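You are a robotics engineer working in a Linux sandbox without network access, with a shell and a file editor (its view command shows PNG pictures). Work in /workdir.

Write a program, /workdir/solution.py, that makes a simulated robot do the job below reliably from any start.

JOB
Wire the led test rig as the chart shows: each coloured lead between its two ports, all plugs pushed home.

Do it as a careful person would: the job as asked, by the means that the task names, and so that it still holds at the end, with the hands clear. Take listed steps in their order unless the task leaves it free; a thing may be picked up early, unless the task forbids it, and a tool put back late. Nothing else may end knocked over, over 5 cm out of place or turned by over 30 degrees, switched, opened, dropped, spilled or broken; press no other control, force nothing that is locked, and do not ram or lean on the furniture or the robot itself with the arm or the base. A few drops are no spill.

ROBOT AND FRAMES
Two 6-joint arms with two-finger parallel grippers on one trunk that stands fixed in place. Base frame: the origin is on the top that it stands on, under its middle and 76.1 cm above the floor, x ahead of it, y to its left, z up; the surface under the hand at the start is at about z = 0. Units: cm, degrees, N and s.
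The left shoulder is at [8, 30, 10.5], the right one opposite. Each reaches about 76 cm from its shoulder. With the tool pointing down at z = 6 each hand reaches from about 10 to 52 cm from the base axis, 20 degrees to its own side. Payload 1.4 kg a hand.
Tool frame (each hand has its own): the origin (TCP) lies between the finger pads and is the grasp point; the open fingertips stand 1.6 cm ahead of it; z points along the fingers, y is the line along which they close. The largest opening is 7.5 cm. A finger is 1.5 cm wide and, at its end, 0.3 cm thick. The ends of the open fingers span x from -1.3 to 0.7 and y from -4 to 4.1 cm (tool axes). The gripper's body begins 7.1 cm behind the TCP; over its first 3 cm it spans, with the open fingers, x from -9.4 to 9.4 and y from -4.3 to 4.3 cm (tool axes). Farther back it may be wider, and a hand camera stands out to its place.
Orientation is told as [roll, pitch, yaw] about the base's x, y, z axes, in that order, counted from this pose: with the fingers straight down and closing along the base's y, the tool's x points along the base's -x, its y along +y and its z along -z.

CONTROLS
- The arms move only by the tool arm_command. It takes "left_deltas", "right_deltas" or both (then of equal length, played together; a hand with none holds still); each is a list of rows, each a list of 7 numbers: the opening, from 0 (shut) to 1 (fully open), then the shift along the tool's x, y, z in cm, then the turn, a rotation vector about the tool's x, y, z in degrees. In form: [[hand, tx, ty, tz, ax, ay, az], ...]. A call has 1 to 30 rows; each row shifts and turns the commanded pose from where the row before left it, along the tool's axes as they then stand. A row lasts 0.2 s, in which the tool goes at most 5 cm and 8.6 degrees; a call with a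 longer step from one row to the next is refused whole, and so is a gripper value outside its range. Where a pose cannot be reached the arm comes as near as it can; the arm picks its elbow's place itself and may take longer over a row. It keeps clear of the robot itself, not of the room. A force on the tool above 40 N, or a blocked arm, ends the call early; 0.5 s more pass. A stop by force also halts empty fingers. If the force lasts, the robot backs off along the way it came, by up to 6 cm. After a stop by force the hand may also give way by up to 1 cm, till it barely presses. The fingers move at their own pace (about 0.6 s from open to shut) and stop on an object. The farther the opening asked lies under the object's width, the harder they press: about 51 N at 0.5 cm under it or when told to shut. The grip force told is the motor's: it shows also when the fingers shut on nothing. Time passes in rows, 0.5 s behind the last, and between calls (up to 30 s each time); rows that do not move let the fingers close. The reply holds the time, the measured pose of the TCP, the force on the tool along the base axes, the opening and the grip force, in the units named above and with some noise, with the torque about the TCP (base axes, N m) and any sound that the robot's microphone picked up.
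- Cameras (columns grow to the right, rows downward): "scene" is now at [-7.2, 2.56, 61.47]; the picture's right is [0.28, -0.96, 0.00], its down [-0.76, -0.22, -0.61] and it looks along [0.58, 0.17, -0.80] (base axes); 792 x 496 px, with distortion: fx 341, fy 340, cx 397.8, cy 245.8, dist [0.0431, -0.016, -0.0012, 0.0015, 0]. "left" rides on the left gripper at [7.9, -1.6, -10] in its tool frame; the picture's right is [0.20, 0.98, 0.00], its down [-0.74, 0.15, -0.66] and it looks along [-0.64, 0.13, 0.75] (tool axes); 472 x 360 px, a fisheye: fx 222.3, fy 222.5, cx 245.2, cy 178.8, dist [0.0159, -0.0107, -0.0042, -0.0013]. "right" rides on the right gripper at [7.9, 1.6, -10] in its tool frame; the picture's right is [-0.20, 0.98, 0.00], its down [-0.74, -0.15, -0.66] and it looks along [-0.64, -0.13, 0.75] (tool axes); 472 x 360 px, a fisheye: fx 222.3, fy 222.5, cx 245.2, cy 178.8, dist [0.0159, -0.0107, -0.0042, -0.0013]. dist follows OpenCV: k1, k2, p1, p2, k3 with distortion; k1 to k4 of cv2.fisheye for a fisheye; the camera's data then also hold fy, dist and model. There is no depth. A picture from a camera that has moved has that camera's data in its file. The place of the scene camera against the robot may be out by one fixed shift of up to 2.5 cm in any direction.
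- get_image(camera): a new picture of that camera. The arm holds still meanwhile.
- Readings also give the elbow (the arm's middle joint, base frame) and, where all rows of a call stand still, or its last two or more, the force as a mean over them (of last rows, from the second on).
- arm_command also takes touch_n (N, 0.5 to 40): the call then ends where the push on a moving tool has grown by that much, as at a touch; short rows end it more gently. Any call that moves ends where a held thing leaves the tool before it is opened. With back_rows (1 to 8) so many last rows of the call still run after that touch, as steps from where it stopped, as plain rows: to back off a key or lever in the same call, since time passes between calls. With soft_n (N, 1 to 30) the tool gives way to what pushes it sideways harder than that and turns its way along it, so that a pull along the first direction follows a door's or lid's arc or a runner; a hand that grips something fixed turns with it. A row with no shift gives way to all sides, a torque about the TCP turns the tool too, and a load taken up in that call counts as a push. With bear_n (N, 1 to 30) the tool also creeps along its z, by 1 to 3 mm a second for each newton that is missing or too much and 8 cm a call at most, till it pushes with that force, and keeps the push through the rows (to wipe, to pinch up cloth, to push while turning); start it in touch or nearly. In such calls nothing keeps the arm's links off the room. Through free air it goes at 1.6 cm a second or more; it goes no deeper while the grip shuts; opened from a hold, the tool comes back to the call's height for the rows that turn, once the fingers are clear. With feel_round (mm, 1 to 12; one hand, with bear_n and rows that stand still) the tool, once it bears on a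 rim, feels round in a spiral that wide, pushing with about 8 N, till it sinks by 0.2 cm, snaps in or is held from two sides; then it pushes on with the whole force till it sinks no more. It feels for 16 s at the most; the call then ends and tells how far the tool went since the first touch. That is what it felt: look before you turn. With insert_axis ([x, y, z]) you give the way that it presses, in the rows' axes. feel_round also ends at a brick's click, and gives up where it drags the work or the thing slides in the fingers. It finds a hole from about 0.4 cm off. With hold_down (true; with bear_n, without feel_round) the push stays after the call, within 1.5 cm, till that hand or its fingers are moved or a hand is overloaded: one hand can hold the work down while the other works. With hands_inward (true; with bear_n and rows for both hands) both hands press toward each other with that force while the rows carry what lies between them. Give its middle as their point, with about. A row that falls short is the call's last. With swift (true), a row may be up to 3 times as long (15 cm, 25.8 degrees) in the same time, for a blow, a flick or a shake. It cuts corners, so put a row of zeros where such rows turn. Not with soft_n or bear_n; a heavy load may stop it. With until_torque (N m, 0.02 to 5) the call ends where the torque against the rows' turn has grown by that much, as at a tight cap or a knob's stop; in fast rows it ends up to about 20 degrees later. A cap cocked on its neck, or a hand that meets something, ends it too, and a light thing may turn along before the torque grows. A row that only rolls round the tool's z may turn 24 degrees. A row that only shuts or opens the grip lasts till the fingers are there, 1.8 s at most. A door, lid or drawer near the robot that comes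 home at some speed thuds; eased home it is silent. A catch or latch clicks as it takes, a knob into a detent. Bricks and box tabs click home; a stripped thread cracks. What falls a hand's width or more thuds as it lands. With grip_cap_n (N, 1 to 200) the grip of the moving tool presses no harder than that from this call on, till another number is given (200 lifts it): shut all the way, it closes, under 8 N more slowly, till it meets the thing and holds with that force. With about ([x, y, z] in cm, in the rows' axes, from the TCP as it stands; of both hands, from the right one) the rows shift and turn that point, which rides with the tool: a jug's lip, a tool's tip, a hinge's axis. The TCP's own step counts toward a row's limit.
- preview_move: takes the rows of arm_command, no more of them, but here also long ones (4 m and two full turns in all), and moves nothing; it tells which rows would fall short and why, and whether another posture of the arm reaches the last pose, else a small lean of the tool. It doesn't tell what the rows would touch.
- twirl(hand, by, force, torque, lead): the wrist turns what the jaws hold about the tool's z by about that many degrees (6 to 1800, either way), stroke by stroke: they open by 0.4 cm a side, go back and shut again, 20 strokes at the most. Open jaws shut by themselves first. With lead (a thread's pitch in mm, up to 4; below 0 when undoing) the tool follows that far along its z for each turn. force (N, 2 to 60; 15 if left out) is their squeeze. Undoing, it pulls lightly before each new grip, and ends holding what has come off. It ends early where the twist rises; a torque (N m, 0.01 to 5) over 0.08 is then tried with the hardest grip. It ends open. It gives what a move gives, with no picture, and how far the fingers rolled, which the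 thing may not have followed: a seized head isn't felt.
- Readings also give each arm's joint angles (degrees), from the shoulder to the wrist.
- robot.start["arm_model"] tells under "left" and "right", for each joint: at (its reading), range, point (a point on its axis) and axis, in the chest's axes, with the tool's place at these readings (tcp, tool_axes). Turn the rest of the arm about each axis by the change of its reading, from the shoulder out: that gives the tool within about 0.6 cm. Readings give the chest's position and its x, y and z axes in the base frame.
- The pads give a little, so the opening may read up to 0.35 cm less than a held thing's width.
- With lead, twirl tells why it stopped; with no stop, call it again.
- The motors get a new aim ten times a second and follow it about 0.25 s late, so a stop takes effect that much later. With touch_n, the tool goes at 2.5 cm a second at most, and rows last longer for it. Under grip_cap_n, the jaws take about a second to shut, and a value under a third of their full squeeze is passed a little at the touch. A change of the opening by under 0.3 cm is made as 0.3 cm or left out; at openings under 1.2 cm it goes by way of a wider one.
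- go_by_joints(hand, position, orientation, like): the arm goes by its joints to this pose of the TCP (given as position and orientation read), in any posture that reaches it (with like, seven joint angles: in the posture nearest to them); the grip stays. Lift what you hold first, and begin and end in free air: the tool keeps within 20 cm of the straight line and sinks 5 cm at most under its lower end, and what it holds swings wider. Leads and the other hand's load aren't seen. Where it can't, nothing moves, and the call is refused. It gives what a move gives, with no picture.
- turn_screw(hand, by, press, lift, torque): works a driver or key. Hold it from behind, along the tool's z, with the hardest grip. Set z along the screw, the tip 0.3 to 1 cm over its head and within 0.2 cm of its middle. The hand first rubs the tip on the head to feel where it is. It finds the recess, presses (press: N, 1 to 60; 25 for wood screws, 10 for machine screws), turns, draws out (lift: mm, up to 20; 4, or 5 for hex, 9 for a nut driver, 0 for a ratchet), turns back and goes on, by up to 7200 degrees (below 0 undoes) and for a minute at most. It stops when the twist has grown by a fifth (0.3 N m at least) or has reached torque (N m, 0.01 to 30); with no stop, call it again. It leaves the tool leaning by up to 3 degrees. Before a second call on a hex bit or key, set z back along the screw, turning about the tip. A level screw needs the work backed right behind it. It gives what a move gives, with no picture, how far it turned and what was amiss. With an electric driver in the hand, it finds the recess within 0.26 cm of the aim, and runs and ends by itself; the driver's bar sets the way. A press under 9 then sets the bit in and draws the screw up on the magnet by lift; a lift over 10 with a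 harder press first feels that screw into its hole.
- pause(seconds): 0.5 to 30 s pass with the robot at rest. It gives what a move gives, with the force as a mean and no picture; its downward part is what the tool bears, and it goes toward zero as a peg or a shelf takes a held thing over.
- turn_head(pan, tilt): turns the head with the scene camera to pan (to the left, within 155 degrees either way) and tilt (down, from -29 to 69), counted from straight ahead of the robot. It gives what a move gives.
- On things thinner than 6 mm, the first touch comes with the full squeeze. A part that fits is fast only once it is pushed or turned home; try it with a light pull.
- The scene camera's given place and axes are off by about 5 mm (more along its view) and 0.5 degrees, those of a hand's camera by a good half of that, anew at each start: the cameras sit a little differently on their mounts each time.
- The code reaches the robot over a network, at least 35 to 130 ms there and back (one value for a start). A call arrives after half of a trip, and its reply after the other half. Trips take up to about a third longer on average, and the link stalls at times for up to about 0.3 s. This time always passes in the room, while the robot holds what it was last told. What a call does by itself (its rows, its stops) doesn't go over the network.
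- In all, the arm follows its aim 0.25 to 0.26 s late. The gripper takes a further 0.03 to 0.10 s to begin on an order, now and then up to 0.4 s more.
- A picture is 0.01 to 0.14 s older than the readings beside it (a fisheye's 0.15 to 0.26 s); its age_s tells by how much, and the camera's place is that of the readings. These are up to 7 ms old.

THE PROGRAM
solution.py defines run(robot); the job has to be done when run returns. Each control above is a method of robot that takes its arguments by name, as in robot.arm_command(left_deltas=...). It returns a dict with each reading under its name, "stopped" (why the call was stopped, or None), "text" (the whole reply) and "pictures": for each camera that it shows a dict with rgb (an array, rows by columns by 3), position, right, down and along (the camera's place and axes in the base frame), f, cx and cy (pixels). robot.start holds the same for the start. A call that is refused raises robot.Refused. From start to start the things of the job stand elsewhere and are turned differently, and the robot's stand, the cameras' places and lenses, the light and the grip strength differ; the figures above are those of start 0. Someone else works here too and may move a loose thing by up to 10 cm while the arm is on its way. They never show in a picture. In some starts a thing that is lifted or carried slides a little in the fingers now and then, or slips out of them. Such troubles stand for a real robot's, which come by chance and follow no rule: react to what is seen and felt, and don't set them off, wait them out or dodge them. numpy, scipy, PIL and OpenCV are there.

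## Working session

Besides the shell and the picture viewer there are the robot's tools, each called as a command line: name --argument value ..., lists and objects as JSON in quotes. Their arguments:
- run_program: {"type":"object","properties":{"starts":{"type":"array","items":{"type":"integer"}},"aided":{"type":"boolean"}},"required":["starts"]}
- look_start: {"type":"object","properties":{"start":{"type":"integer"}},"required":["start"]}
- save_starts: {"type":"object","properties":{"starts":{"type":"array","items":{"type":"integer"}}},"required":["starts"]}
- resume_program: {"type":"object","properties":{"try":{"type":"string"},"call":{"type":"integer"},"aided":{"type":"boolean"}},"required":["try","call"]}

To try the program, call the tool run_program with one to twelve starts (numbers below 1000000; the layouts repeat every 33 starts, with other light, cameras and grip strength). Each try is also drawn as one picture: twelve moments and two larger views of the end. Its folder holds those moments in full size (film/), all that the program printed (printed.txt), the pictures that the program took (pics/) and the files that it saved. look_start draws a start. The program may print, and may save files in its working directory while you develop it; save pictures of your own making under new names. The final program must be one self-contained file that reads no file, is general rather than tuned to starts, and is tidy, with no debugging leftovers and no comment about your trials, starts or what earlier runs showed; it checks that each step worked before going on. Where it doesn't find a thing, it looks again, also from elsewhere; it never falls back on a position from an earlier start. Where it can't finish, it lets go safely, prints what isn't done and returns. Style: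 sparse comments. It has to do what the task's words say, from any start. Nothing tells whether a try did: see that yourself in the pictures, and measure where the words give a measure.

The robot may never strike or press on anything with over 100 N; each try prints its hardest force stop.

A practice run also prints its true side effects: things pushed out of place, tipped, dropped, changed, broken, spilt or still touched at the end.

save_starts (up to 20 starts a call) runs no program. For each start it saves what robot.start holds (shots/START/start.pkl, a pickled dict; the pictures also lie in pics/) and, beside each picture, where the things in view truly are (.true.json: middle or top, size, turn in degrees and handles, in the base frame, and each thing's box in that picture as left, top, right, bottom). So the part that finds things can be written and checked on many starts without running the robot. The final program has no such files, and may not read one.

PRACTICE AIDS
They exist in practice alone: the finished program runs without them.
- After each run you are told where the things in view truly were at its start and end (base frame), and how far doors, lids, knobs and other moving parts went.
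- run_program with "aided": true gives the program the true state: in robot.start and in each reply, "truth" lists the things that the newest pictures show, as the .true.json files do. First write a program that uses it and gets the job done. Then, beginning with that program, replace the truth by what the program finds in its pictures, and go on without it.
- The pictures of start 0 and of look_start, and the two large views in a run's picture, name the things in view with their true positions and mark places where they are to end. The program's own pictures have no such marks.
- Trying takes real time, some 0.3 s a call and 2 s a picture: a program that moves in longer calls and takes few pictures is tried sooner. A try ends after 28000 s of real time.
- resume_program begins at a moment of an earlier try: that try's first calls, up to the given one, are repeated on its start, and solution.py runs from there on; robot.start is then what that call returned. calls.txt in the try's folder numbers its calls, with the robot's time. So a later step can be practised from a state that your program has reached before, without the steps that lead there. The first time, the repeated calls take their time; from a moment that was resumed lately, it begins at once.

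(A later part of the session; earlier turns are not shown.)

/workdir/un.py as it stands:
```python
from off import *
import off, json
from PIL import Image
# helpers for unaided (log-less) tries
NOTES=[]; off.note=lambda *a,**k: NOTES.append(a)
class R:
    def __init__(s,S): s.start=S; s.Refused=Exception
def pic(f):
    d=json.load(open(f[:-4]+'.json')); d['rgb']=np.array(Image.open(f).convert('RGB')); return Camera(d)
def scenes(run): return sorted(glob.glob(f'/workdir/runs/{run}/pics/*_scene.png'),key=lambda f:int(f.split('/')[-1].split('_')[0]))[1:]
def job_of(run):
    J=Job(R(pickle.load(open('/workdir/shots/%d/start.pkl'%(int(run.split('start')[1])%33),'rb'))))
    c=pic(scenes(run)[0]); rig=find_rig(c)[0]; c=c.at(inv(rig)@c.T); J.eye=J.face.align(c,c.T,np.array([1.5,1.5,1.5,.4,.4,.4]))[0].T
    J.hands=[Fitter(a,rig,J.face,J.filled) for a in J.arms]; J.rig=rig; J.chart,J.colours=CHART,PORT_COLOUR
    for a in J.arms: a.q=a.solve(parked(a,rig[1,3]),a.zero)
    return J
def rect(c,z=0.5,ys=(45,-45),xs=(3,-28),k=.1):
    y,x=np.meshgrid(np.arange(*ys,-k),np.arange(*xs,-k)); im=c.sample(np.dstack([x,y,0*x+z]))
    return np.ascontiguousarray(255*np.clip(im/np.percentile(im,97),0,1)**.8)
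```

```bash
cd /workdir && cat src/50_hand.py src/52_fitter.py
```

```text
class Hand:
    """An arm with its camera. Its poses are true ones in the rig frame: level at the working tilt, x ahead.

    The readings are off by what each joint is off; that is learned from every look at the boxes."""

    LEVEL = inv(tool_frame([0, 0, 0], TILT))
    DOUBT = np.r_[0.7, 0.7, 0.7, 3, 3, 3, 1.5, 1.5, 0.3, 0.4, 0.3, 0.3, 0.3]
    NOISE = np.r_[0.2, 0.12, 0.12, 0.3, 0.5, 0.5]

    def __init__(self, arm, rig, face, filled):
        self.arm, self.rig, self.face, self.filled = arm, rig, face, filled
        self.mount = inv(self.LEVEL) @ arm.mount
        self.normal, self.sum = np.diag(self.DOUBT ** -2.0), np.zeros(len(self.DOUBT))
        self.last = (arm.q, np.zeros(6))

    def causes(self, q):
        """How joint offsets, the rig's true place and the camera's seat show in the tool's pose."""
        T, J = self.arm.forward(q)
        A = np.c_[J, np.zeros((6, 7))]
        A[:3, 6:9], A[5, 9], A[:3, 10:] = np.eye(3), 1, T[:3, :3]
        A[:3, 9] = np.radians(np.cross([0, 0, 1], T[:3, 3] - self.rig[:3, 3]))
        return A

    def error(self, q):
        recent = self.last[1] * np.exp(-np.sum((q - self.last[0]) ** 2) / 25 ** 2)
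        return self.causes(q) @ np.linalg.solve(self.normal, self.sum) + recent

    @property
    def pose(self):
        return inv(self.rig) @ nudged(self.arm.pose, self.error(self.arm.q)) @ self.LEVEL

    def reading(self, pose):
        """The tool's pose as it will be read when the hand is at this one."""
        T = self.rig @ pose @ inv(self.LEVEL)
        return nudged(T, -self.error(self.arm.solve(T, self.arm.zero)))

    def go(self, *poses, **how):
        self.arm.move(*map(self.reading, poses), **how)

    def travel(self, pose):
        self.arm.travel(self.reading(pose), self.rig[1, 3])

    def reaches(self, *poses):
        return min(self.arm.margin(self.reading(pose), self.rig[1, 3]) for pose in poses)

    def hides(self, eye, point):
        """Whether the gripper, its camera or the shoulder stands on the line from the eye to the point."""
        parts = np.vstack([apply(self.pose @ inv(self.LEVEL), [[0, 0, -2], [0, 0, -9], [5, 0, -9], [9, 0, -10]]),
                           apply(inv(self.rig), self.arm.points[1] * [1, 1, 0.6])]) - eye
        sizes, beside = np.array([3, 6, 4, 4, 12]), np.linalg.norm(np.cross(parts, unit(point - eye)), axis=1)
        return np.any((beside < sizes) & (np.linalg.norm(parts, axis=1) > 2 * sizes))

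    def snap(self):
        side = self.arm.side
        return Camera(self.arm.robot.get_image(camera=side)["pictures"][side]).at(self.pose @ self.mount)

    def seat(self, cameras):
        """Finds how the camera sits on the hand, from pictures of the open fingers."""
        self.mount = inv(self.LEVEL) @ find_mount([c.at(self.arm.mount) for c in cameras])

    def correct(self, camera, q):
        """Learns from a picture whose true pose is known, taken at these joint angles."""
        A = self.causes(q)
        error = gap(self.arm.forward(q)[0], self.rig @ camera.T @ inv(self.mount) @ inv(self.LEVEL))
        weighed = A.T / self.NOISE ** 2 * (1 if np.abs(q - self.last[0]).max() > 3 or not self.sum.any() else 0.1)
        self.normal, self.sum = self.normal + weighed @ A, self.sum + weighed @ error
        self.last = (q, error - A @ np.linalg.solve(self.normal, self.sum))

    def look(self, *hidden):
        """A new picture, placed by the boxes if enough marks on them agree."""
        guess, spread = self.snap(), np.array([0.7, 0.7, 0.7, 1.5, 1.5, 1.5])
        best = (0, guess)
        for y, z in ((0, 0), (1.5, 0), (-1.5, 0), (0, 1.5), (0, -1.5)):
            camera, marks = self.face.align(guess.at(frame([0, y, z]) @ guess.T), guess.T, spread, {*self.filled, *hidden})
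            step = np.abs(gap(guess.T @ inv(self.mount), camera.T @ inv(self.mount)))
            if marks > max(best[0], 4) and step[:3].max() < 2.2 and step[3:].max() < 6:
                best = (marks, camera)
            if best[0] >= 8:
                break
        marks, camera = best
        note("marks", marks, hand=self)
        if marks:
            self.correct(camera, self.arm.q)
        return camera


GRIP = np.array([1.05, 0, -1.08])
LOW = 2.2


def parked(arm, middle):
    """Out of the scene camera's way, yet clear of the wall beside a bench whose middle is at this y."""
    return tool_frame([27, max(arm.sign * 36.5, middle + 11 - BENCH_SIDE), 18], TILT)


def over(plug, height=0.0, skew=0):
    """The hand's pose for taking a plug or a piece of cable, so much higher and turned against it."""
    return frame(plug[:3] + [0, 0, height], turn([0, 0, plug[3] + skew])) @ frame(-GRIP)


def flip(skew):
    """Shutting fingers turn what they take into line with them, one way round or the other."""
    return 180 * (abs(skew) > 90)


def raised(pose, height):
    return frame([0, 0, height]) @ pose


class Fitter(Hand):
    """A hand that takes plugs up and sets them into ports; held is the plug's frame in the hand."""

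    FREE = np.array([0.3, 0.06, 0.1, 2.0, 1.5, 1.5])
    TOUCHING = np.array([0.08, 0.06, 0.08, 2.0, 1.5, 1.5])
    PUSHES = ((6, 0), (12, 0), (16, 0), (16, 4), (16, 8), (16, -4), (16, -8), (24, -4), (24, 0), (24, 5), (30, 0))
    HOME = 1.4
    SNAG, SOFT = 14, 10
    held, misses, cramped = frame(GRIP), 0, False

    @property
    def detour(self):
        """Up and ahead, away from the arm's own foot."""
        return frame([max(34 - self.arm.pose[0, 3], 0), 0, 5]) @ self.pose

    def park(self):
        arm, middle = self.arm, self.rig[1, 3]
        arm.grip(0, squeeze=self.SOFT)
        arm.travel(parked(arm, middle), middle)
        if arm.stopped:
            self.go(self.detour)
            arm.travel(parked(arm, middle), middle)
        arm.sync()

    def leave(self):
        """Lets go, rises and parks."""
        if self.arm.opening < OPENING:
            self.arm.grip(OPENING)
        here = self.pose
        back = 1.5 * (here[0, 3] > -7)
        self.go(here @ frame([-back / 3, 0, 2.5]), raised(here, max(13.5 - here[2, 3], 3)) @ frame([-back, 0, 0]), pace=2)
        if self.arm.stopped:
            self.go(self.detour)
        self.park()

    def within_reach(self, step):
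        """As much of this step from where the hand stands as the arm has room for."""
        step = np.array(step)
        return next((share * step for share in (1, 0.6, 0.3) if self.reaches(self.pose @ frame(share * step)) > 0), 0 * step)

    def bear(self, point, force):
        """From now on this point of the hand presses with this force."""
        self.arm.load = self.arm.strain(apply(self.LEVEL, point), self.rig[:3, :3] @ force)

    @property
    def headroom(self):
        """How high the shut fingers keep over a thing: higher after misses, lest they shove it aside as they open."""
        return LOW + 0.3 * min(self.misses, 2)

    def hover(self, thing, skew, entry):
        """A look at the thing from above the place where the fingers will come down."""
        self.travel(over(thing, 11, skew) @ frame(entry))
        self.go(over(thing, 6, skew) @ frame(entry))
        return View(self.look())

    def descend(self, thing, skew, entry):
        """Goes down at the entry and in under the hanging cables; shut fingers let none in between them."""
        low = over(thing, self.headroom, skew)
        self.go(*[low @ frame(entry + [0, 0, z]) for z in (4, -0.3) if entry.any()], low, pace=2)

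    def sight_plug(self, colour, plug, skew, entry):
        """Brings the hand down over the plug and measures how it lies."""
        view = self.hover(plug, skew, entry)
        plug, clear = view.fit_plug(colour, plug, np.array([0.6, 0.6, 0, 6, 8]))
        note("pick", colour, 6, plug, clear, self.marks, skew, entry, cam=view.camera, plug=plug)
        if clear > 0.12:
            self.descend(flat(plug), skew, entry)
            view = View(self.look())
            plug, clear = view.fit_plug(colour, plug, np.array([0.15, 0.3, 0, 3, 4]))
            note("pick", colour, 2, plug, clear, self.marks, skew, cam=view.camera, plug=plug)
        return flat(plug) if clear > 0.12 else None

    def sight_cable(self, colour, piece, skew, entry):
        view = self.hover(piece, skew, entry)
        piece, clear = view.fit_cable(colour, piece)
        note("cable", colour, piece, clear, self.marks, skew, entry, cam=view.camera)
        if clear < 0.1:
            return None
        self.descend(piece, skew, entry)
        return piece

    def straddle(self, plug, skew, height):
        """Opens the fingers just above the thing and lowers them on both sides of it."""
        above = over(plug, self.headroom - 0.4, skew)
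        self.go(above, pace=2)
        self.arm.settle(self.reading(above), np.zeros(3), np.array([0.3, 0.12, 0.2, 3, 3, 2]), 2)
        self.arm.grip(OPENING)
        self.go(over(plug, height, skew), pace=0.7)

    def measure_hold(self, plug, skew=0):
        """The fingers have set the plug's side and heading; its place along them and its rise are as it lay."""
        self.look()
        held = inv(self.pose) @ plug_frame(plug)
        rise = np.degrees(np.arcsin((held[:3, :3] @ turn([0, 0, skew]))[2, 0]))
        self.held = frame(held[:3, 3] * [1, 0, 1], turn([0, -rise, 0]) @ turn([0, 0, flip(skew)]))
        note("shut", np.r_[self.held[:3, 3], rise], self.arm.width, self.arm.stopped, self.arm.force, cam=self.cam, mount=self.mount)

    def holds(self):
        return 1.0 < self.arm.width < 1.3

    def clamp(self):
        """Only a plug's body gets the full squeeze; a cable would be crushed onto a fingertip."""
        if self.arm.width > 0.8:
            self.arm.grip(0)

    def take_plug(self, plug, skew):
        """The cable often props a plug up: it is pressed flat in a light grip before it is held fast."""
        self.straddle(plug, skew, 0.3)
        self.arm.grip(0, squeeze=3)
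        note("light", self.arm.width, self.arm.squeeze, self.pose[2, 3])
        self.bear(GRIP, [0, 0, -9])
        self.arm.glide(self.arm.aims([self.reading(over(plug, -0.1, skew))], 3)[-1], 9)
        note("flat", self.arm.width, self.arm.force, self.pose[2, 3])
        self.clamp()
        self.measure_hold(plug, skew)
        self.held[2, 3] = min(self.held[2, 3], GRIP[2])  # as high as it can sit with the fingertips on the table
        self.arm.ease()
        self.misses = 0 if self.holds() else self.misses + 1
        return self.holds()

    def take_cable(self, piece, skew):
        self.straddle(piece, skew, -0.3)
        self.arm.grip(0, squeeze=self.SOFT)
        note("pinch", self.arm.width)
        return 0.08 < self.arm.width < 0.65

    def carry(self, way_out, *poses):
        """Goes round where the arm is in its own way, and stops where the lead catches on something."""
        self.go(*way_out, *poses, pace=2.5, touch_n=self.SNAG)
        if self.arm.hemmed:
            note("hemmed")
            self.go(self.detour, *poses, pace=2.5, touch_n=self.SNAG)
        note("carry", self.arm.stopped, self.arm.width, self.arm.force)
        return not self.arm.stopped

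    def put(self, low):
        return self.carry([], raised(low, max(self.pose[2, 3] - low[2, 3], 1.2)), low)

    def at_port(self, port, depth, y=0.0, z=0.0):
        """The hand's pose with the pin's tip so deep in the port and so far off its middle."""
        return frame(PORTS[port] + [depth - TIP, y, z]) @ inv(self.held)

    @property
    def tip(self):
        return apply(self.held, [TIP, 0, 0])

    def miss(self, port):
        return apply(self.pose, self.tip) - PORTS[port]

    def aim(self, port, start):
        if self.arm.adrift:
            self.arm.sync()
        self.look(port)
        self.go(self.at_port(port, *start), pace=1)
        for _ in range(2):
            self.look(port)
            self.say("aim", port, cam=self.cam, mount=self.mount)
            if np.all(np.abs(self.miss(port) - start) < [0.4, 0.12, 0.2]):
                break
            self.arm.settle(self.reading(self.at_port(port, *start)), apply(self.LEVEL, self.tip), self.FREE, 2)

    def feel(self, port, aside, span, drift):
        """Sets the pin lightly on the ring above the hole and strokes down, allowing for its drift on the way to the ring.

        Tells whether it caught in the hole, and how far from where it was meant to it touched."""
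        arm, start = self.arm, [aside, span] - drift * [0.5, 0.7]
        self.aim(port, (-0.8, *start))
        self.go(self.at_port(port, 0.3, *start), pace=0.3)
        lag, caught = arm.lag.copy(), False
        self.bear(self.tip, [3, 0, 0])
        arm.play([arm.q + arm.lead(0)] * 2)
        self.look(port)
        self.say("touch", port, cam=self.cam, mount=self.mount)
        touch = now = self.miss(port)
        for _ in range(3):
            if now[2] < span - 0.35 or abs(now[1] - aside) > 0.25:
                arm.trim(self.reading(self.at_port(port, now[0], aside, span)), apply(self.LEVEL, self.tip), self.TOUCHING)
                now = self.miss(port)
                self.say("raise", port)
        for z in np.arange(span - 0.1, -span - 0.35, -0.2):
            arm.trim(self.reading(self.at_port(port, now[0], aside, z)), apply(self.LEVEL, self.tip), self.TOUCHING)
            now = self.miss(port)
            self.say("stroke%.2f" % z, port)
            caught = z < 0 and (now[0] > touch[0] + 0.2 or now[2] > z + 0.3)
            if caught:
                break
        arm.lag, arm.load = lag, np.zeros(6)
        note("felt", caught, start)
        return caught, np.clip(touch - [0, *start], -1.3, 1.3)

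    def push(self, port, least, pushes=PUSHES):
        """Pushes along the port's axis till the plug snaps home, unless it goes less far than least.

        A plug that sits askew in the fingers jams, so it is then rocked about its tip.
        The push is cramped where the fingers come so near the box that they may have stopped it short."""
        arm, sounds, start = self.arm, self.arm.robot.sounds, self.miss(port)
        snaps, strain = sounds.count("snap"), arm.strain(apply(self.LEVEL, self.tip), self.rig[:3, 0])
        level = self.at_port(port, self.HOME, *start[1:])
        lead = arm.aims([self.reading(level)], 3)[-1] - arm.solve(self.reading(level), arm.q)
        for force, rise in pushes:
            rest = lead + arm.solve(self.reading(level @ frame(self.tip, turn([0, -rise, 0])) @ frame(-self.tip)), arm.q)
            most = max(f for f in range(force + 1) if np.linalg.norm(gap(arm.pose, arm.forward(rest + f * strain)[0])[:3]) < 17.5)
            arm.play([rest + most * strain] * 2)
            self.say("push%d/%d" % (force, rise), port)
            went, home = self.miss(port) - start, sounds.count("snap") > snaps
            note("lead", arm.stopped, most, home)
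            inside = np.abs(went[1:]).max() < 1.2 and (force != 12 or went[0] > least)
            if home or not inside:
                break
        self.cramped = self.pose[0, 3] > -1.8
        arm.ease()
        self.say("eased", port)
        return home, home or inside

    def insert(self, port):
        """Tells whether the plug is home, and whether it is in the port at all.

        A touch that comes early or late shows that the plug has slid along the fingers."""
        drift = np.zeros(3)
        for aside, span in ((0, 0.35), (0, 0.45), (0, 0.6), (0.2, 0.6), (-0.2, 0.6)):
            caught, drift = self.feel(port, aside, span, drift[1:])
            if caught and self.holds():
                home, inside = self.push(port, 0.4)
                if inside:
                    return home, inside
            self.held = frame([-drift[0], 0, 0]) @ self.held
            self.go(frame([-1.5, 0, 0]) @ self.pose, self.at_port(port, -1.8), pace=1)
            if not self.holds():
                break
        return False, False

    def press(self, port, gently):
        """Takes hold of a plug that sits in its port and pushes it; tells whether it snapped home."""
        plug = seated(port) + [-0.4, 0, -0.15, 0, 3]
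        self.travel(over(plug, 8))
        self.go(over(plug, 3))
        self.look()
        self.straddle(plug, 0, -0.2)
        self.arm.grip(0, squeeze=self.SOFT)
        self.clamp()
        self.measure_hold(plug)
        return self.holds() and self.push(port, -1, self.PUSHES[:4 if gently else None])[0]
```

```bash
cd /workdir && cat src/55_plan.py src/10_arm.py
```

```text
def course(first, second):
    """Where a lead between these plugs comes to lie, seen from above."""
    plugs = np.array([first, second])
    a, d = along_plug(plugs, [-2.3])[:, 0, :2]
    b, c = [a, d] - plug_axis(plugs)[:, :2] * np.sqrt(max(CABLE ** 2 - (a - d) @ (a - d), 1)) / 1.65
    t = np.linspace(0, 1, 30)[:, None]
    return np.vstack([first[:2], (1 - t) ** 3 * a + 3 * t * (1 - t) * ((1 - t) * b + t * c) + t ** 3 * d, second[:2]])


def cover(curve, plug, width=2.0):
    """How likely a cable along the curve is to be in the way of fingers that take the plug."""
    return np.exp(-cdist(curve, along_plug(plug[None], [-1.5, -0.5, 0.5])[0, :, :2], "sqeuclidean").min() / width ** 2)


def snare(curve, plug, port):
    """How likely a plug taken from inside a hanging lead to a port outside it is to pull that lead tight round itself."""
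    left, right = curve[[0, -1], 1]
    inside = cv2.pointPolygonTest(np.float32(curve), (min(plug[0], -2), plug[1]), False) > 0
    return 2 * ((left - right) / CABLE) ** 4 if inside and not right < PORT_Y[port] < left else 0


def landing(first, second, port):
    """Where the second plug of a lead is drawn to when the first is put into this port, and how likely it is to tangle."""
    side = np.sign(second[1] - first[1])
    away, ahead, heading = side * (first[1] - PORT_Y[port]), -FRONT - first[0], side * second[3]
    drag = np.array([[-1.2, -0.48, -0.62, -0.09], [0.6, -0.28, 0.13, 0.03], [-15, 4.7, 4, 0.65]])
    x, aside, turned = drag @ [1, min(away, 7), ahead, heading]
    y = PORT_Y[port] + side * min(side * (second[1] - PORT_Y[port]) + aside, 18)
    return np.array([min(x, -TIP), y, BODY, side * np.clip(turned, -40, 90), 0]), np.clip((-away - 2.5) / 2.5, 0, 1.5)


def plan(chart, loose, wired, reachable):
    """The colour, plug and port to begin with, in the order of the loose leads that buries the fewest plugs."""
    hanging = {colour: course(*map(seated, ports)) for colour, ports in chart.items()}
    lying = {colour: course(*ends) for colour, ends in loose.items()}
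    ways = {colour: [] for colour in loose}
    for colour, ends in loose.items():
        for (first, second), (port, last) in itertools.product(itertools.permutations(ends), itertools.permutations(chart[colour])):
            drawn, tangle = landing(first, second, port)
            crossed = (second[1] - first[1]) * (PORT_Y[last] - PORT_Y[port]) < 0
            own = (tangle + cover(course(seated(port), drawn)[:12], drawn) + 0.3 * crossed + 0.2 * (drawn[3] / 60) ** 2
                   + 0.5 * (not reachable(first, port)) + 0.4 * (not reachable(drawn, last)))
            hook = abs(PORT_Y[last] - PORT_Y[port]) / 60
            after = {other: 0.7 * (cover(curve, first) + cover(curve, drawn)) + hook * (cdist(curve, lying[colour]).min() < 1)
                     + 0.6 * cover(curve[[0, 1, -2, -1]], drawn) + snare(curve, first, port) + snare(curve, drawn, last)
                     for other, curve in hanging.items()}
            before = {other: cover(curve, first, 1.5) + 0.4 * cover(curve, drawn) for other, curve in lying.items() if other != colour}
            ways[colour].append((own, after, before, first, port))

    @functools.lru_cache(None)
    def best(done):
        return min(((own + sum(after[other] for other in done) + sum(before[other] for other in set(before) - done)
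                     + best(done | {colour})[0], (colour, first, port))
                    for colour in loose if colour not in done for own, after, before, first, port in ways[colour]),
                   key=lambda way: way[0], default=(0, None))
    note("plan", best(frozenset(wired))[0])
    return best(frozenset(wired))[1]


class LooseEnd:
    """A plug on the table, its cable as far as that shows, and what lies and hangs round them."""

    FOOT = np.array(list(itertools.product(np.linspace(-1.2, 0.2, 5), np.linspace(-1.15, 1.15, 7), [-0.2])))
    SHAFT = np.array(list(itertools.product(np.linspace(-3.2, 0.6, 9), (-0.5, 0, 0.5), [0])))

    def __init__(self, view, colour, plug, chart, filled):
        self.view, self.colour, self.plug, self.filled = view, colour, plug, filled
        paths = [view.trace(colour, plug + [0, 0, 0, turned, 0]) for turned in (0, 30, -30)]
        self.path = paths[0] if len(paths[0]) > 8 else max(paths, key=len)
        self.anchors = [along_plug(seated(port)[None], [BACK])[0, 0] for port in chart[colour] if port in filled]
        loose = {other for other, ports in chart.items() if not filled.issuperset(ports)} - {colour if self.anchors else None}
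        self.lying = view.things(loose, (colour, self.path))
        self.hanging = view.things({other for other, ports in chart.items() if filled.intersection(ports)}, (colour, self.path))

    def overhead(self, points):
        """How clearly a cable from a port shows over each of these places, and how high it hangs there."""
        x, y = points[:, 0], points[:, 1]
        z = np.clip(4.9 + 0.25 * x, 0.3, PORT_Z)
        shown = np.max([self.view.camera.sample(np.c_[x, y, z * share], self.hanging) for share in (0.85, 1.1)], 0)
        behind = (np.abs(y[:, None] - PORT_Y[list(self.filled)]) < 0.6).any(1) & (x > -6)
        return np.minimum(np.maximum(shown, behind), 0.6), z

    def crowd(self, piece, skew=0):
        """How clearly something else shows on the table where the fingers would stand."""
        foot = apply(plug_frame(piece + [0, 0, 0, skew, 0]), self.FOOT)
        shown, z = self.overhead(foot)
        return min(max(self.view.camera.sample(foot, self.lying).max(), (shown * (z < 2)).max()), 0.6)

    def entry(self, hand, piece, skew):
        """The cost and the place, in the hand's axes, at which the fingers can come down past the hanging cables."""
        best = (0.6, np.zeros(3))
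        for back, aside in itertools.product((0, 1.5, 3, 5), (0, 1, -1, 2, -2, 3, -3)):
            cost, offset = 0.025 * back + 0.05 * abs(aside), np.array([-back, aside, 0])
            if cost < best[0]:
                shown, z = self.overhead(apply(plug_frame(piece + [0, 0, 0, skew, 0]), self.SHAFT + offset))
                cost += (shown * (z >= 2)).max()
                low = over(piece, LOW, skew) @ frame(offset)
                if cost < best[0] and clearance(low, self.filled) > 0.3 and hand.reaches(low) > 0:
                    best = (cost, offset)
        return best

    def grasps(self):
        """Each way to take the plug or its cable: its cost, the length of lead ahead of it, the piece and the skew."""
        for i, piece in enumerate(self.path[:13 if self.anchors else None]):
            faint = 0 if i == 0 else max(0.25 - self.view.ridge(self.colour, piece[None])[0], 0)
            for skew in (0, 20, -20, 180, 160, -160) if i == 0 else (0, 25, -25, 45, -45, 180, 145, -145) * (i > 2):
                askew = abs(abs(skew) - flip(skew)) / 150 + flip(skew) / 400
                yield 2 * self.crowd(piece, skew) + 3 * faint + 0.03 * i + askew, i * STEP, piece, skew

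    def spring(self, spot):
        """How far a plug laid here would spring away: a lead with one end in a port rests with the other splayed beside it."""
        if not self.anchors:
            return abs(spot[3]) / 100 + max(spot[0] + 8, 0) / 4
        aside, back = spot[1] - self.anchors[0][1], -3.5 - spot[0]
        crossed = aside * (self.plug[1] - self.anchors[0][1]) < -2 * abs(aside)
        return max(4.5 + 0.7 * back - abs(aside), 0) / 6 + abs(np.sign(aside) * min(7 * back, 60) - spot[3]) / 200 + 0.5 * crossed

    def spots(self, piece, length):
        """Each place to draw the plug to by this piece of its lead: its cost, the plug there and the piece there."""
        chord = unit(self.plug[:3] - piece[:3]) if length else plug_axis(piece)
        headings = (0, 35, -35, 85, -85) if length < 4 else piece[3:4]
        for x, y, heading in itertools.product(np.arange(-12, 8, 1.5), range(-10, 11), headings):
            move = np.array([x, y, 0.0])
            there, ahead = np.r_[piece[:3] + move, heading, 0], move @ chord
            aside = move - ahead * chord
            if length < 4:
                spot = np.r_[there[:3] + length * plug_axis(there), heading, 0]
            else:
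                spot = self.plug + np.r_[ahead * chord + aside * np.exp(-length / 10), 0, 0]
            slack = min([CABLE - length - np.linalg.norm(there[:3] - anchor) for anchor in self.anchors], default=CABLE)
            if -21 < spot[0] < -5 and np.linalg.norm(spot[:2] - self.plug[:2]) > 2.5 and slack > 2:
                crossing = self.overhead(np.linspace(piece[:3], there[:3], 20))[0].max()
                roof = self.overhead(apply(plug_frame(spot), self.SHAFT))[0].max()
                effort = 0.02 * abs(ahead) + 0.015 * (1 + length / 4) * (np.linalg.norm(aside) + 2 * max(ahead, 0))
                yield 2 * self.crowd(spot) + 0.6 * (crossing + roof) + effort + self.spring(spot), spot, there
class Link:
    """Passes calls on to the robot and keeps what its microphone has heard."""

    def __init__(self, robot):
        self.robot, self.start, self.Refused, self.sounds = robot, robot.start, robot.Refused, []

    def __getattr__(self, name):
        def call(**arguments):
            reply = getattr(self.robot, name)(**arguments)
            self.sounds += [sound for sound in ("snap", "pop") if sound in str(reply.get("heard"))]
            return reply
        return call


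class Arm:
    """One arm, steered in joint space so that each joint's friction can be made up for."""

    JOINTS = [0, 1, 3, 4, 5, 6]
    FRICTION = np.array([0.35, 0.9, 0.85, 1.0, 0.7, 0.6])
    STIFFNESS = np.array([80, 80, 80, 10, 10, 10])
    JITTER = 0.15

    def __init__(self, robot, side):
        self.robot, self.side = robot, side
        self.sign = 1 if side == "left" else -1
        model, chest = robot.start["arm_model"][side], np.array(robot.start["chest position"])
        self.zero, self.limits, points, axes = (np.array(model[k])[self.JOINTS] for k in ("at", "range", "point", "axis"))
        self.points, self.axes = points + chest, unit(axes)
        self.home = frame(model["tcp"] + chest, upright(model["tool_axes"]))
        self.lag, self.load = np.array([-self.FRICTION, self.FRICTION]), np.zeros(6)
        self.take(robot.start)
        self.aim = self.q.copy()
        self.mount = inv(self.pose) @ Camera(robot.start["pictures"][side]).T
        self.opening = 0.0 if self.squeeze > 5 else min(self.width, 7.5)
        self.stopped = self.hemmed = self.adrift = False

    def take(self, reply):
        rotation = Rotation.from_euler("xyz", reply[self.side + "_orientation"], degrees=True).as_matrix()
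        self.q = self.solve(frame(reply[self.side + "_position"], rotation @ DOWN),
                            np.array(reply[self.side + "_joint angles"])[self.JOINTS])
        self.width, self.squeeze = reply[self.side + "_grip_width"], reply[self.side + "_grasp_force"]
        self.force = np.array(reply[self.side + "_ft_force"])

    def chain(self, q):
        """The tool's frame, and the axis and the place of each joint."""
        R, t, axes, points = np.eye(3), np.zeros(3), [], []
        for axis, point, r in zip(self.axes, self.points, turn(self.axes * (q - self.zero)[:, None])):
            axes.append(R @ axis)
            points.append(R @ point + t)
            t, R = t + R @ (point - r @ point), R @ r
        return frame(t, R) @ self.home, np.array(axes), np.array(points)

    def forward(self, q):
        """The tool's frame and its Jacobian, in cm and degrees per degree."""
        T, axes, points = self.chain(q)
        return T, np.vstack([np.radians(np.cross(axes, T[:3, 3] - points)).T, axes.T])

    def solve(self, T, seed):
        q = np.array(seed, float)
        for _ in range(40):
            now, J = self.forward(q)
            error = gap(now, T)
            if np.abs(error).max() < 1e-3:
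                break
            step = np.linalg.solve(J.T @ J + 1e-5 * np.eye(6), J.T @ error)
            q += step * min(1, 20 / np.abs(step).max())
        return q

    def room(self, q, middle):
        """How far the arm stays inside the bench, whose middle is at this y and which has a wall on its right."""
        T, _, (_, _, elbow, *wrist) = self.chain(q)
        return BENCH_SIDE + min(1.2 * elbow[1] - 0.2 * wrist[0][1] - middle - 5.5, -abs((T @ self.mount)[1, 3] - middle) - 4,
                                *(-abs(point[1] - middle) - 6.5 for point in wrist))

    def margin(self, T, middle):
        """How many degrees the joints have left at this pose; below zero it is out of reach.

        The hand's camera has to stay clear of the arm's own foot and of the head's post."""
        q = self.solve(T, self.zero)
        reached, _, (foot, *_) = self.chain(q)
        camera = (T @ self.mount)[:3, 3]
        ahead, aside = camera[:2] - foot[:2]
        apart, low = np.hypot(ahead, aside), camera[2] < 14.5
        cramped = apart < (9.5 if low else 6.5) or (low and ahead < 7.7 and abs(aside) < 14.5)
        cramped |= np.hypot(*camera[:2]) < 10.3 - 0.42 * camera[2]
        if cramped or self.room(q, middle) < 0 or np.abs(gap(reached, T)).max() > 0.05:
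            return -90.0
        return min((q - self.limits[:, 0]).min(), (self.limits[:, 1] - q).min())

    @property
    def pose(self):
        return self.forward(self.q)[0]

    def rows(self, aims):
        """The rows that lead through these aims, and the aim after each row."""
        rows, path, last = [], [self.aim], self.forward(self.aim)[0]
        for aim in np.clip(aims, self.limits[:, 0] + 0.5, self.limits[:, 1] - 0.5):
            step = gap(last, self.forward(aim)[0])
            parts = int(max(np.linalg.norm(step[:3]) / 4.6, np.linalg.norm(step[3:]) / 8.0)) + 1
            for q in np.linspace(path[-1], aim, parts + 1)[1:]:
                T = self.forward(q)[0]
                step, last = inv(last) @ T, T
                rows.append([float(v) for v in (self.opening / 7.5, *step[:3, 3], *turn_of(step[:3, :3]))])
                path.append(q)
        return rows, path[1:]

    def play(self, aims, **guard):
        rows, path = self.rows(aims)
        for first in range(0, len(rows), 30):
            reply = self.robot.arm_command(**{self.side + "_deltas": rows[first:first + 30]}, **guard)
            self.take(reply)
            self.hemmed = "out of reach" in reply["text"]
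            self.stopped = self.hemmed or bool(reply["stopped"])
            self.aim = self.q.copy() if self.stopped else path[first:first + 30][-1]
            self.adrift |= self.stopped
            if self.stopped:
                break

    def lead(self, direction):
        """How far the aim has to lie from each joint for it to move in this direction, or to rest."""
        return self.load + self.lag.mean(0) + np.clip(direction, -1, 1) * (self.lag[1] - self.lag[0]) / 2

    def learn(self, direction):
        for j in np.flatnonzero(np.abs(direction) >= 1):
            way = int(direction[j] > 0)
            bounds = np.sort(np.sign(direction[j]) * (self.FRICTION[j] + np.array([-0.7, 0.9])))
            surprise = np.clip(self.aim[j] - self.load[j] - self.q[j], *bounds) - self.lag[way, j]
            self.lag[way, j] += 0.5 * surprise
            if self.load.any():
                self.lag[1 - way, j] += 0.5 * surprise

    def strain(self, point, force):
        """How far the aim has to lie from each joint for this point of the tool to press with this force."""
        T, J = self.forward(self.q)
        torque = np.degrees(J[:3].T @ force) + J[3:].T @ np.cross(T[:3, :3] @ point, force)
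        return np.degrees(torque / 100 / self.STIFFNESS)

    def line(self, poses, pace):
        """Joint angles along straight lines through the poses, pace cm a row."""
        path, last = [self.q], self.pose
        for T in poses:
            step = gap(last, T)
            n = int(max(np.linalg.norm(step[:3]) / pace, np.linalg.norm(step[3:]) / 6.0)) + 1
            for i in range(1, n + 1):
                path.append(self.solve(nudged(last, step * i / n), path[-1]))
            last = T

    def aims(self, poses, pace):
        path = self.line(poses, pace)
        way, aims = np.zeros(6), []
        for step, q in zip(np.diff(path, axis=0), path[1:]):
            way = np.clip(way + step / 0.15, -1, 1)
            aims.append(q + self.lead(way))
        return aims

    def move(self, *poses, pace=3.5, **guard):
        aims = self.aims(poses, pace)
        self.play(aims + aims[-1:], **guard)

    def travel(self, T, middle):
        """Goes through free air, by a way farther ahead where the elbow would swing out to the wall."""
        way = [nudged(self.pose, gap(self.pose, T) * share) for share in (0.15, 0.4, 0.6, 0.85)]
        tight = min(self.room(self.solve(pose, self.zero), middle) for pose in way) < 0
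        self.move(*[frame([max(34 - pose[0, 3], 0), 0, 0]) @ pose for pose in way if tight], T)

    def trim(self, target, point, scale):
        """One small correction toward the target, by those joints that gain more than they jitter.

        point is what matters, in the tool's frame; scale holds the errors that count alike."""
        now, J = self.forward(self.q)
        lever = now[:3, :3] @ point
        J = np.vstack([J[:3] + np.radians(np.cross(J[3:].T, lever)).T, J[3:]]) / scale[:, None]
        error = gap(now @ frame(point), target @ frame(point)) / scale
        best = (error @ error, np.zeros(6))
        for used in itertools.product([0, 1], repeat=6):
            A = J * used
            step = np.linalg.solve(A.T @ A + 0.05 * np.eye(6), A.T @ error)
            cost = np.sum((error - A @ step) ** 2) + 0.05 * step @ step + 0.5 * self.JITTER ** 2 * np.sum(A * A)
            if cost < best[0] or not best[1].any():
                best = (cost, step)
        way = np.sign(best[1].round(3))
        self.play([self.q + best[1] + self.lead(way)] * 2)
        self.learn(way)

    def miss(self, target, point, scale):
        return np.abs(gap(self.pose @ frame(point), target @ frame(point)) / scale).max()

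    def settle(self, target, point, scale, tries=4):
        for _ in range(tries):
            if self.miss(target, point, scale) < 1:
                break
            self.trim(target, point, scale)

    def sync(self):
        """Makes the robot's commanded pose known again; a stop leaves it adrift."""
        T = self.forward(self.aim)[0]
        rpy = Rotation.from_matrix(T[:3, :3] @ DOWN).as_euler("xyz", degrees=True)
        self.take(self.robot.go_by_joints(hand=self.side, position=T[:3, 3].tolist(), orientation=rpy.tolist()))
        self.adrift = False

    def grip(self, opening, squeeze=200):
        self.opening = opening
        self.play([self.aim] * 2, grip_cap_n=squeeze)

    def glide(self, aim, rows):
        self.play(np.linspace(self.aim, aim, rows + 1)[1:])

    def ease(self):
        self.load = np.zeros(6)
        self.glide(self.q, 3)
```

```bash
cd /workdir && awk '$1>=236 && $1<=330' runs/040_start6009/notes.txt | cut -c1-200 | head -90
```

```text
239 t337 filled 5 0
240 t337 shown [0.97 0.3  0.99 0.19 0.   0.39 1.06 0.03 0.01 1.02 0.06 0.   0.82 0.  ] [0, 2, 6, 9, 12]
240 t337 loose orange [ -8.05  13.23 -57.78   1.27] [-12.63  10.09 -57.53   1.22] [ -18.15   25.63 -143.79    0.76]
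240 t337 loose green [ -4.63 -15.67 -37.23   1.15]
240 t337 loose blue [-9.95  2.96  5.08  1.3 ] [-11.54  -1.65  12.69   0.81] [-7.74 -1.55 31.57  0.48]
240 t337 loose purple [ -7.34 -30.96 -16.65   1.28] [ -5.56 -26.67 -22.81   1.18]
240 t337 loose black [-8.23 27.74 10.56  1.24]
240 t337 wire green [ -4.63 -15.67   0.64 -37.23   0.  ] 0.3 8
243 t343 pick green 6 [ -4.99 -15.64   1.16 -32.58 -20.14] 0.22 12 0 [ 0 -1  0]
245 t345 pick green 2 [ -4.92 -15.52   1.18 -30.91 -20.91] 0.28 8 0
250 t353 light 0. 31.2 2.88
251 t355 flat 0. [-1.7  0.3 12.2] 2.54
252 t355 shut [ 0.46  0.   -2.27 -2.28] 0. False [-1.7  0.3 12.2]
258 t367 filled 5 0
259 t367 shown [0.97 0.3  0.98 0.24 0.   0.4  1.07 0.04 0.   1.02 0.05 0.   0.82 0.  ] [0, 2, 6, 9, 12]
259 t367 loose orange [ -8.05  13.23 -57.74   1.27] [-12.62  10.1  -57.89   1.22] [ -18.18   25.64 -142.37    0.78]
259 t367 loose green [ -4.77 -14.91 -30.21   1.2 ]
259 t367 loose blue [-9.92  2.98  5.48  1.31] [-8.61 -1.9  21.34  0.7 ] [-21.52   2.39   6.92   0.48]
259 t367 loose purple [ -7.41 -30.91 -15.6    1.27] [ -5.57 -26.68 -22.68   1.18]
259 t367 loose black [-8.18 27.75 10.92  1.23]
259 t367 cost 0.78
259 t367 tug green [ -4.77 -14.91   0.64 -30.21   0.  ] [ -8.62 -17.39   0.64] 2.8 0 0.3
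262 t376 cable green [ -7.12 -13.39   0.64 -37.71   0.  ] 0.85 11 0 [ 0 -1  0]
269 t386 pinch 0.
274 t396 filled 5 0
275 t396 shown [0.98 0.32 0.98 0.23 0.   0.4  1.07 0.04 0.   1.03 0.07 0.   0.81 0.  ] [0, 2, 6, 9, 12]
275 t396 loose orange [ -8.04  13.24 -56.45   1.27] [-12.63  10.1  -58.95   1.24] [ -18.13   25.64 -144.03    0.76]
275 t396 loose green [ -4.09 -13.86 -19.74   1.21]
275 t396 loose blue [-9.91  2.98  4.8   1.32] [-8.65 -1.92 23.02  0.73] [-21.65   2.38   5.59   0.45]
275 t396 loose purple [ -7.35 -30.94 -16.55   1.28] [ -5.54 -26.66 -23.62   1.17]
275 t396 loose black [-8.18 27.75 10.65  1.24]
275 t396 cost 1.1
275 t396 tug green [ -4.09 -13.86   0.64 -19.74   0.  ] [-12.74 -14.15   0.64] 6.3 0 0.19
278 t403 cable green [ -9.78 -11.25   0.64 -19.74   0.  ] 0.62 23 0 [-3  0  0]
283 t412 pinch 0.34
284 t414 carry False 0.34 [ 3.8 -4.5  0.3]
285 t417 carry False 0.34 [2.7 1.1 3.2]
290 t427 filled 5 0
291 t427 shown [0.97 0.29 0.99 0.28 0.   0.39 1.06 0.03 0.01 1.04 0.04 0.   0.82 0.  ] [0, 2, 6, 9, 12]
291 t427 loose orange [ -8.05  13.25 -55.99   1.25] [-12.63  10.09 -58.35   1.23] [ -18.17   25.61 -143.89    0.8 ]
291 t427 loose green [ -5.06 -14.02 -20.57   1.2 ]
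291 t427 loose blue [-9.92  2.99  5.1   1.31] [-8.62 -1.92 22.46  0.7 ] [-21.77   2.39   6.58   0.46]
291 t427 loose purple [ -7.32 -30.96 -16.58   1.28] [ -5.58 -26.7  -19.98   1.2 ]
291 t427 loose black [-8.21 27.74 10.49  1.24]
291 t427 wire green [ -5.06 -14.02   0.64 -20.57   0.  ] 0.2 8
294 t434 pick green 6 [ -5.3  -14.04   0.99 -21.2  -13.39] 0.28 17 0 [ 0 -1  0]
296 t436 pick green 2 [ -5.37 -14.02   0.95 -20.81 -11.77] 0.28 14 0
302 t445 light 0. 29.6 2.28
303 t447 flat 0. [-1.6  1.4 12.4] 1.44
304 t447 shut [ 0.98  0.   -1.11 -0.14] 0. False [-1.6  1.4 12.4]
310 t459 filled 5 0
311 t459 shown [0.97 0.3  0.99 0.23 0.   0.4  1.07 0.02 0.01 1.   0.06 0.   0.83 0.  ] [0, 2, 6, 9, 12]
311 t459 loose orange [ -8.03  13.23 -57.02   1.27] [-12.62  10.09 -57.6    1.21] [ -18.13   25.63 -143.86    0.75]
311 t459 loose green [ -4.86 -13.51 -16.89   1.18]
311 t459 loose blue [-9.93  2.99  4.65  1.31] [-8.65 -1.9  21.05  0.73] [-21.5    2.38   1.88   0.39]
311 t459 loose purple [ -7.42 -30.97 -17.64   1.26] [ -5.57 -26.71 -19.96   1.2 ]
311 t459 loose black [-8.2  27.75 10.98  1.24]
311 t459 cost 0.66
311 t459 tug green [ -4.86 -13.51   0.64 -16.89   0.  ] [ -7.86 -13.51   0.64] 0. 0 0.19
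314 t465 pick green 6 [ -5.15 -13.6    0.68 -14.37  -1.59] 0.31 13 0 [ 0 -1  0]
316 t467 pick green 2 [ -5.14 -13.65   0.7  -15.15  -2.22] 0.22 8 0
320 t473 light 0. 0. 2.9
321 t476 flat 0. [-4.9  0.1 21.7] 2.63
322 t476 shut [ 0.9  -0.   -2.3  -1.03] 0. False [-4.9  0.1 21.7]
328 t486 filled 5 0
329 t486 shown [0.98 0.31 0.98 0.27 0.   0.4  1.07 0.02 0.   1.02 0.06 0.   0.83 0.  ] [0, 2, 6, 9, 12]
329 t486 loose orange [ -8.04  13.25 -57.27   1.27] [-12.63  10.12 -58.28   1.22] [ -18.18   25.62 -143.59    0.78]
329 t486 loose blue [-9.94  3.04  6.16  1.31] [-8.69 -1.92 23.17  0.76] [-21.7    2.4    5.91   0.47]
329 t486 loose purple [ -7.37 -30.99 -16.92   1.27] [ -5.6  -26.69 -20.52   1.2 ]
329 t486 loose black [-8.22 27.74 10.47  1.23]
329 t486 plan 1.89
329 t486 traced blue black -> purple False
329 t486 cost 1.07
329 t486 tug purple [ -5.6  -26.69   0.64 -20.52   0.  ] [ -8.6  -22.69   0.64] 0. 0 0.38
```

View /workdir/runs/040_start6009/film.png

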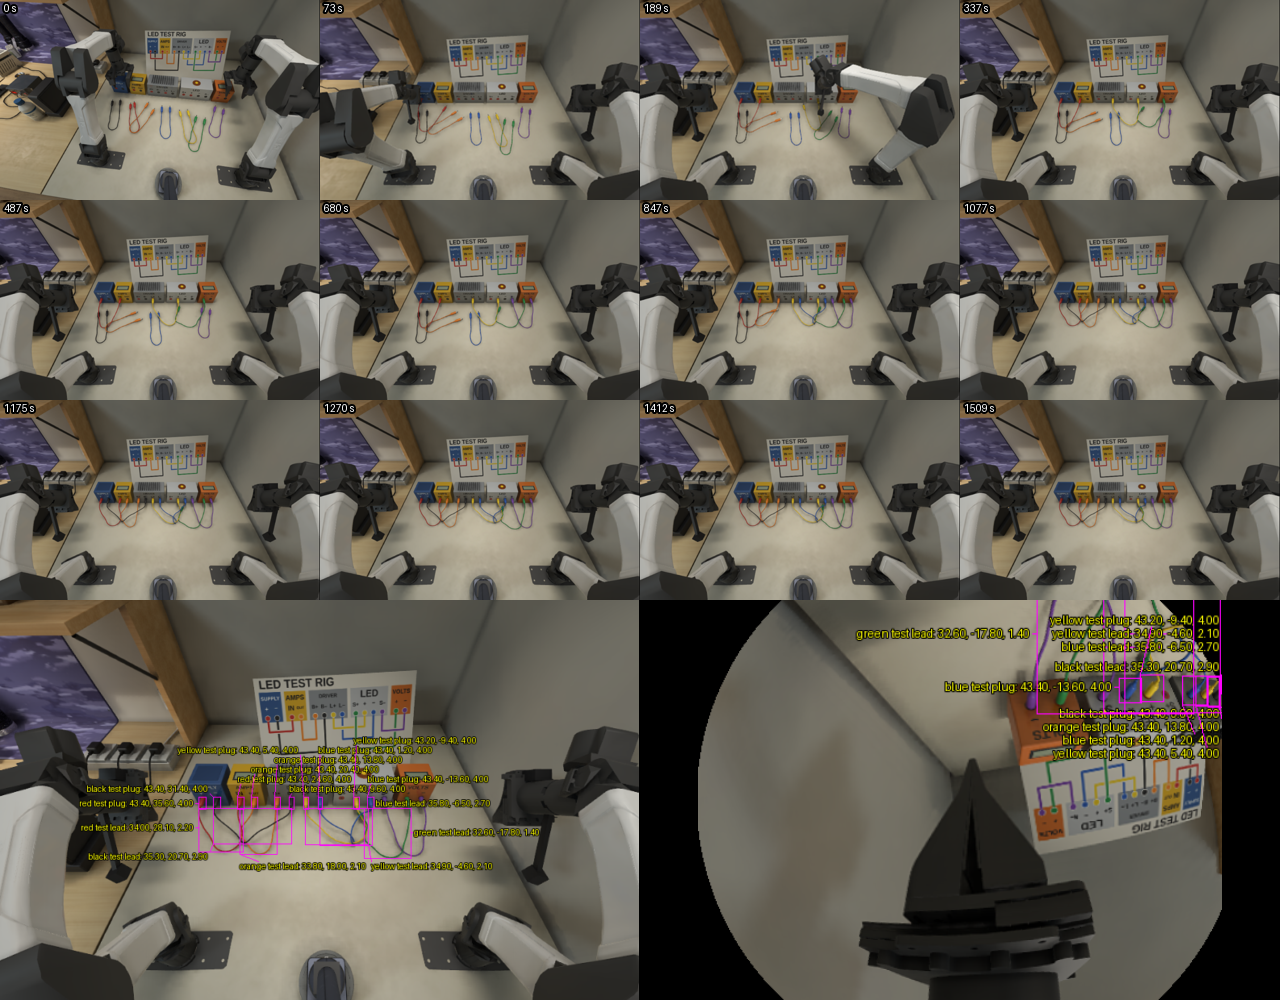

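```bash
cd /workdir && cat hv.py sv.py us.py uh2.py | head -90; grep -h "pinch" runs/040_*/notes.txt | awk '{print $4}' | tr '\n' ' '; grep -n -E "pick green|cable green|light|flat|shut" runs/040_start6009/notes.txt | awk -F: '{print $2}' | awk '$1>=670' | cut -c1-140
```

```text
from off import *
# hand pictures by call number: hv.py run:n,n,n run:n ...
ims=[]
for a in sys.argv[1:]:
    run,ns=a.split(':'); S,L=load(run)
    for n in map(int,ns.split(',')):
        e,c=min(shots(L),key=lambda s:abs(s[0]['n']-n))
        im=c.rgb[::-1,::-1] if c.fisheye else cv2.resize(c.rgb[170:400,190:600],(472,265))
        im=np.ascontiguousarray(np.pad(im,((0,360-im.shape[0]),(0,0),(0,0))))
        cv2.putText(im,f"{run[9:]}:{e['n']} "+' '.join(str(x) for a in e.get('notes',[])[:1] for x in a[:3] if isinstance(x,(str,int))),(5,20),0,.6,(255,255,0),2); ims.append(im)
save('b',sheet(ims,3))
from off import *
# rectified scene views: sv.py run:n,n,n run:a-b ...  (nearest scene picture to each call number; 9999 = last); zoomed round the action
ims=[]; k=.11
for a in sys.argv[1:]:
    run,ns=a.split(':'); S,L=load(run); sc=shots(L,'scene'); eye=[e['more']['cam'] for e,c in sc if 'cam' in e.get('more',{})][0]; y0=0
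    if '-' in ns: lo,hi=map(int,ns.split('-')); pick=[s for s in sc if lo<=s[0]['n']<=hi]
    else: pick=[min(sc,key=lambda s:abs(s[0]['n']-int(n))) for n in ns.split(',')]
    for i,(e,c) in enumerate(pick):
        acts=[(f,a) for f in L[e['n']-1:e['n']+30] for a in f.get('notes',[]) if a[0] in('wire','tug','press')][:1]
        if acts and (i==0 or '-' not in ns): a=acts[0][1]; y0=PORT_Y[a[2]] if a[0]=='press' else a[2][1]
        y,x=np.meshgrid(np.arange(y0+20,y0-20-1e-6,-k)[:363],np.arange(6,-23,-k)); im=c.at(eye).sample(np.dstack([x,y,0*x+.4]))
        im=np.ascontiguousarray(255*np.clip(im/np.percentile(im,97),0,1)**.8); px=lambda p:(int((y0+20-p[1])/k),int((6-p[0])/k)); t=''
        for f,a in acts:
            t=f"{a[0]} {a[1]} {a[-1] if a[0]!='tug' else ''}"
            if a[0]!='press': cv2.circle(im,px(a[2]),14,(255,0,255),1)
            if a[0]=='tug': cv2.arrowedLine(im,px(f['more']['path'][int(round(a[4]/STEP))]),px(a[3]),(0,200,200),1)
        cv2.putText(im,f"{run[9:]}:{e['n']} "+t,(5,257),0,.5,(0,0,0),2); ims.append(im)
save('b',sheet(ims,4))
from un import *
# us.py run n,n,n|all yl yr: rectified scene pictures of an unaided try
run=sys.argv[1]; J=job_of(run); F=scenes(run)[1:]; ys=tuple(map(float,sys.argv[3:5])) or (45,-45); name=lambda f:f.split('/')[-1][:-10]
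if sys.argv[2]=='all': print(len(F),*map(name,F))
ims=[]
for f in F:
    if sys.argv[2]=='all' or name(f) in sys.argv[2].split(','):
        im=rect(pic(f).at(J.eye),ys=ys,k=.15); cv2.putText(im,name(f),(3,200),0,.5,(0,0,255),1); ims.append(im)
save('b',sheet(ims,1500//ims[0].shape[1]))
from un import *
ims=[]
for n in sys.argv[2].split(','):
    f=glob.glob(f'runs/{sys.argv[1]}/pics/{n}_*.png')[0]; im=np.ascontiguousarray(cv2.resize(pic(f).rgb[::-1,::-1][120:280,150:310],None,fx=2.3,fy=2.3,interpolation=cv2.INTER_CUBIC)); im=np.ascontiguousarray(255*np.clip(im/220,0,1)**.6); cv2.putText(im,n,(5,20),0,.6,(255,0,0),2); ims.append(im)
save('b',sheet(ims,4))
0. 0.23 0.31 0.31 0.25 0.28 0. 0.34 0.06 0.07 0.31 0.32 0.35 0.32 0.32 0.52 0.12 0.27 0.23 0.51 0.23 0.28 0.22 0.48 682 t1021 pick green 6 [ -5.16 -14.12   0.76 -21.19  -4.66] 0.29 12 0 [-1.5  3.   0. ]
684 t1024 pick green 2 [ -5.42 -14.84   0.87 -21.44  -8.87] 0.16 10 0
690 t1032 light 0. 37.7 2.42
691 t1034 flat 0. [-1.9  1.5  3.6] 2.23
692 t1034 shut [ 1.16 -0.   -1.5  -0.02] 0. True [-1.9  1.5  3.6]
702 t1051 pick green 6 [ -4.44 -16.22   0.71 -33.39  -2.79] 0.32 9 0 [ 0 -3  0]
704 t1054 pick green 2 [ -4.48 -16.18   0.71 -31.15  -2.52] 0.31 5 0
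710 t1062 light 0. 0.1 2.43
711 t1065 flat 0. [-4.9  0.5 11.3] 1.3
712 t1065 shut [ 1.06  0.   -1.03 -0.54] 0. False [-4.9  0.5 11.3]
722 t1084 pick green 6 [ -4.63 -16.21   0.75 -32.37  -4.22] 0.45 8 0 [ 0 -3  0]
724 t1086 pick green 2 [ -4.59 -16.14   0.75 -31.66  -4.03] 0.29 5 0
730 t1095 light 0. 0. 2.48
731 t1098 flat 0. [-4.7  0.3 11.9] 1.45
732 t1098 shut [ 1.01  0.   -1.14 -0.74] 0. False [-4.7  0.3 11.9]
742 t1117 cable green [ -8.87 -13.19   0.64 -25.66   0.  ] 0.65 13 0 [-5  0  0]
760 t1150 pick green 6 [ -5.19 -15.81   0.73 -23.18  -3.41] 0.34 9 0 [ 0 -3  0]
762 t1153 pick green 2 [ -5.22 -15.75   0.7  -22.8   -2.45] 0.3 8 0
768 t1161 light 0. 43.3 2.63
769 t1163 flat 0. [-1.7 -3.2 12.4] 1.31
770 t1163 shut [ 0.84  0.   -1.06 -0.83] 0. False [-1.7 -3.2 12.4]
780 t1182 pick green 6 [ -4.97 -15.33   0.93 -23.1  -10.96] 0.35 9 0 [ 0 -3  0]
782 t1184 pick green 2 [ -5.   -15.31   0.88 -20.78  -9.26] 0.29 9 0
787 t1191 light 0.28 4.1 2.92
788 t1194 flat 0.27 [-2.4 -2.  10.4] 1.91
789 t1194 shut [ 0.49  0.   -1.71 -1.99] 0.27 False [-2.4 -2.  10.4]
804 t1218 cable green [ -7.5  -13.92   0.64 -15.45   0.  ] 0.65 12 0 [-5  0  0]
828 t1255 shut [ 0.61 -0.   -1.09  1.76] 1.15 False [-2.3 -0.6  5.1]
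842 t1274 pick green 6 [ -4.68 -15.59   0.81  -2.69  -6.52] 0.44 14 0 [-3 -1  0]
844 t1276 pick green 2 [ -4.68 -15.65   0.83  -1.93  -7.42] 0.27 7 0
850 t1285 light 0. 43. 2.69
851 t1288 flat 0. [-5.1  0.2 17.6] 2.43
852 t1288 shut [ 0.52 -0.   -2.1  -1.76] 0. False [-5.1  0.2 17.6]
868 t1310 shut [ 0.57 -0.   -0.93  2.05] 1.16 False [-2.1 -0.5  6.6]
894 t1349 cable green [ -7.35 -14.83   0.64 -29.09   0.  ] 0.74 11 0 [ 0 -2  0]
912 t1384 cable green [ -9.41 -14.35   0.64 -38.33   0.  ] 0.63 11 0 [-3  0  0]
930 t1416 cable green [ -6.93 -15.65   0.64 -16.01   0.  ] 0.83 9 0 [ 0 -2  0]
971 t1481 cable green [ -9.28 -14.93   0.64 -25.38   0.  ] 0.53 13 0 [-3  0  0]
```

```bash
cd /workdir && python3 hv.py 040_start6009:243,245,252,296,304,316,322,704,712
```

```text
(no output)
```

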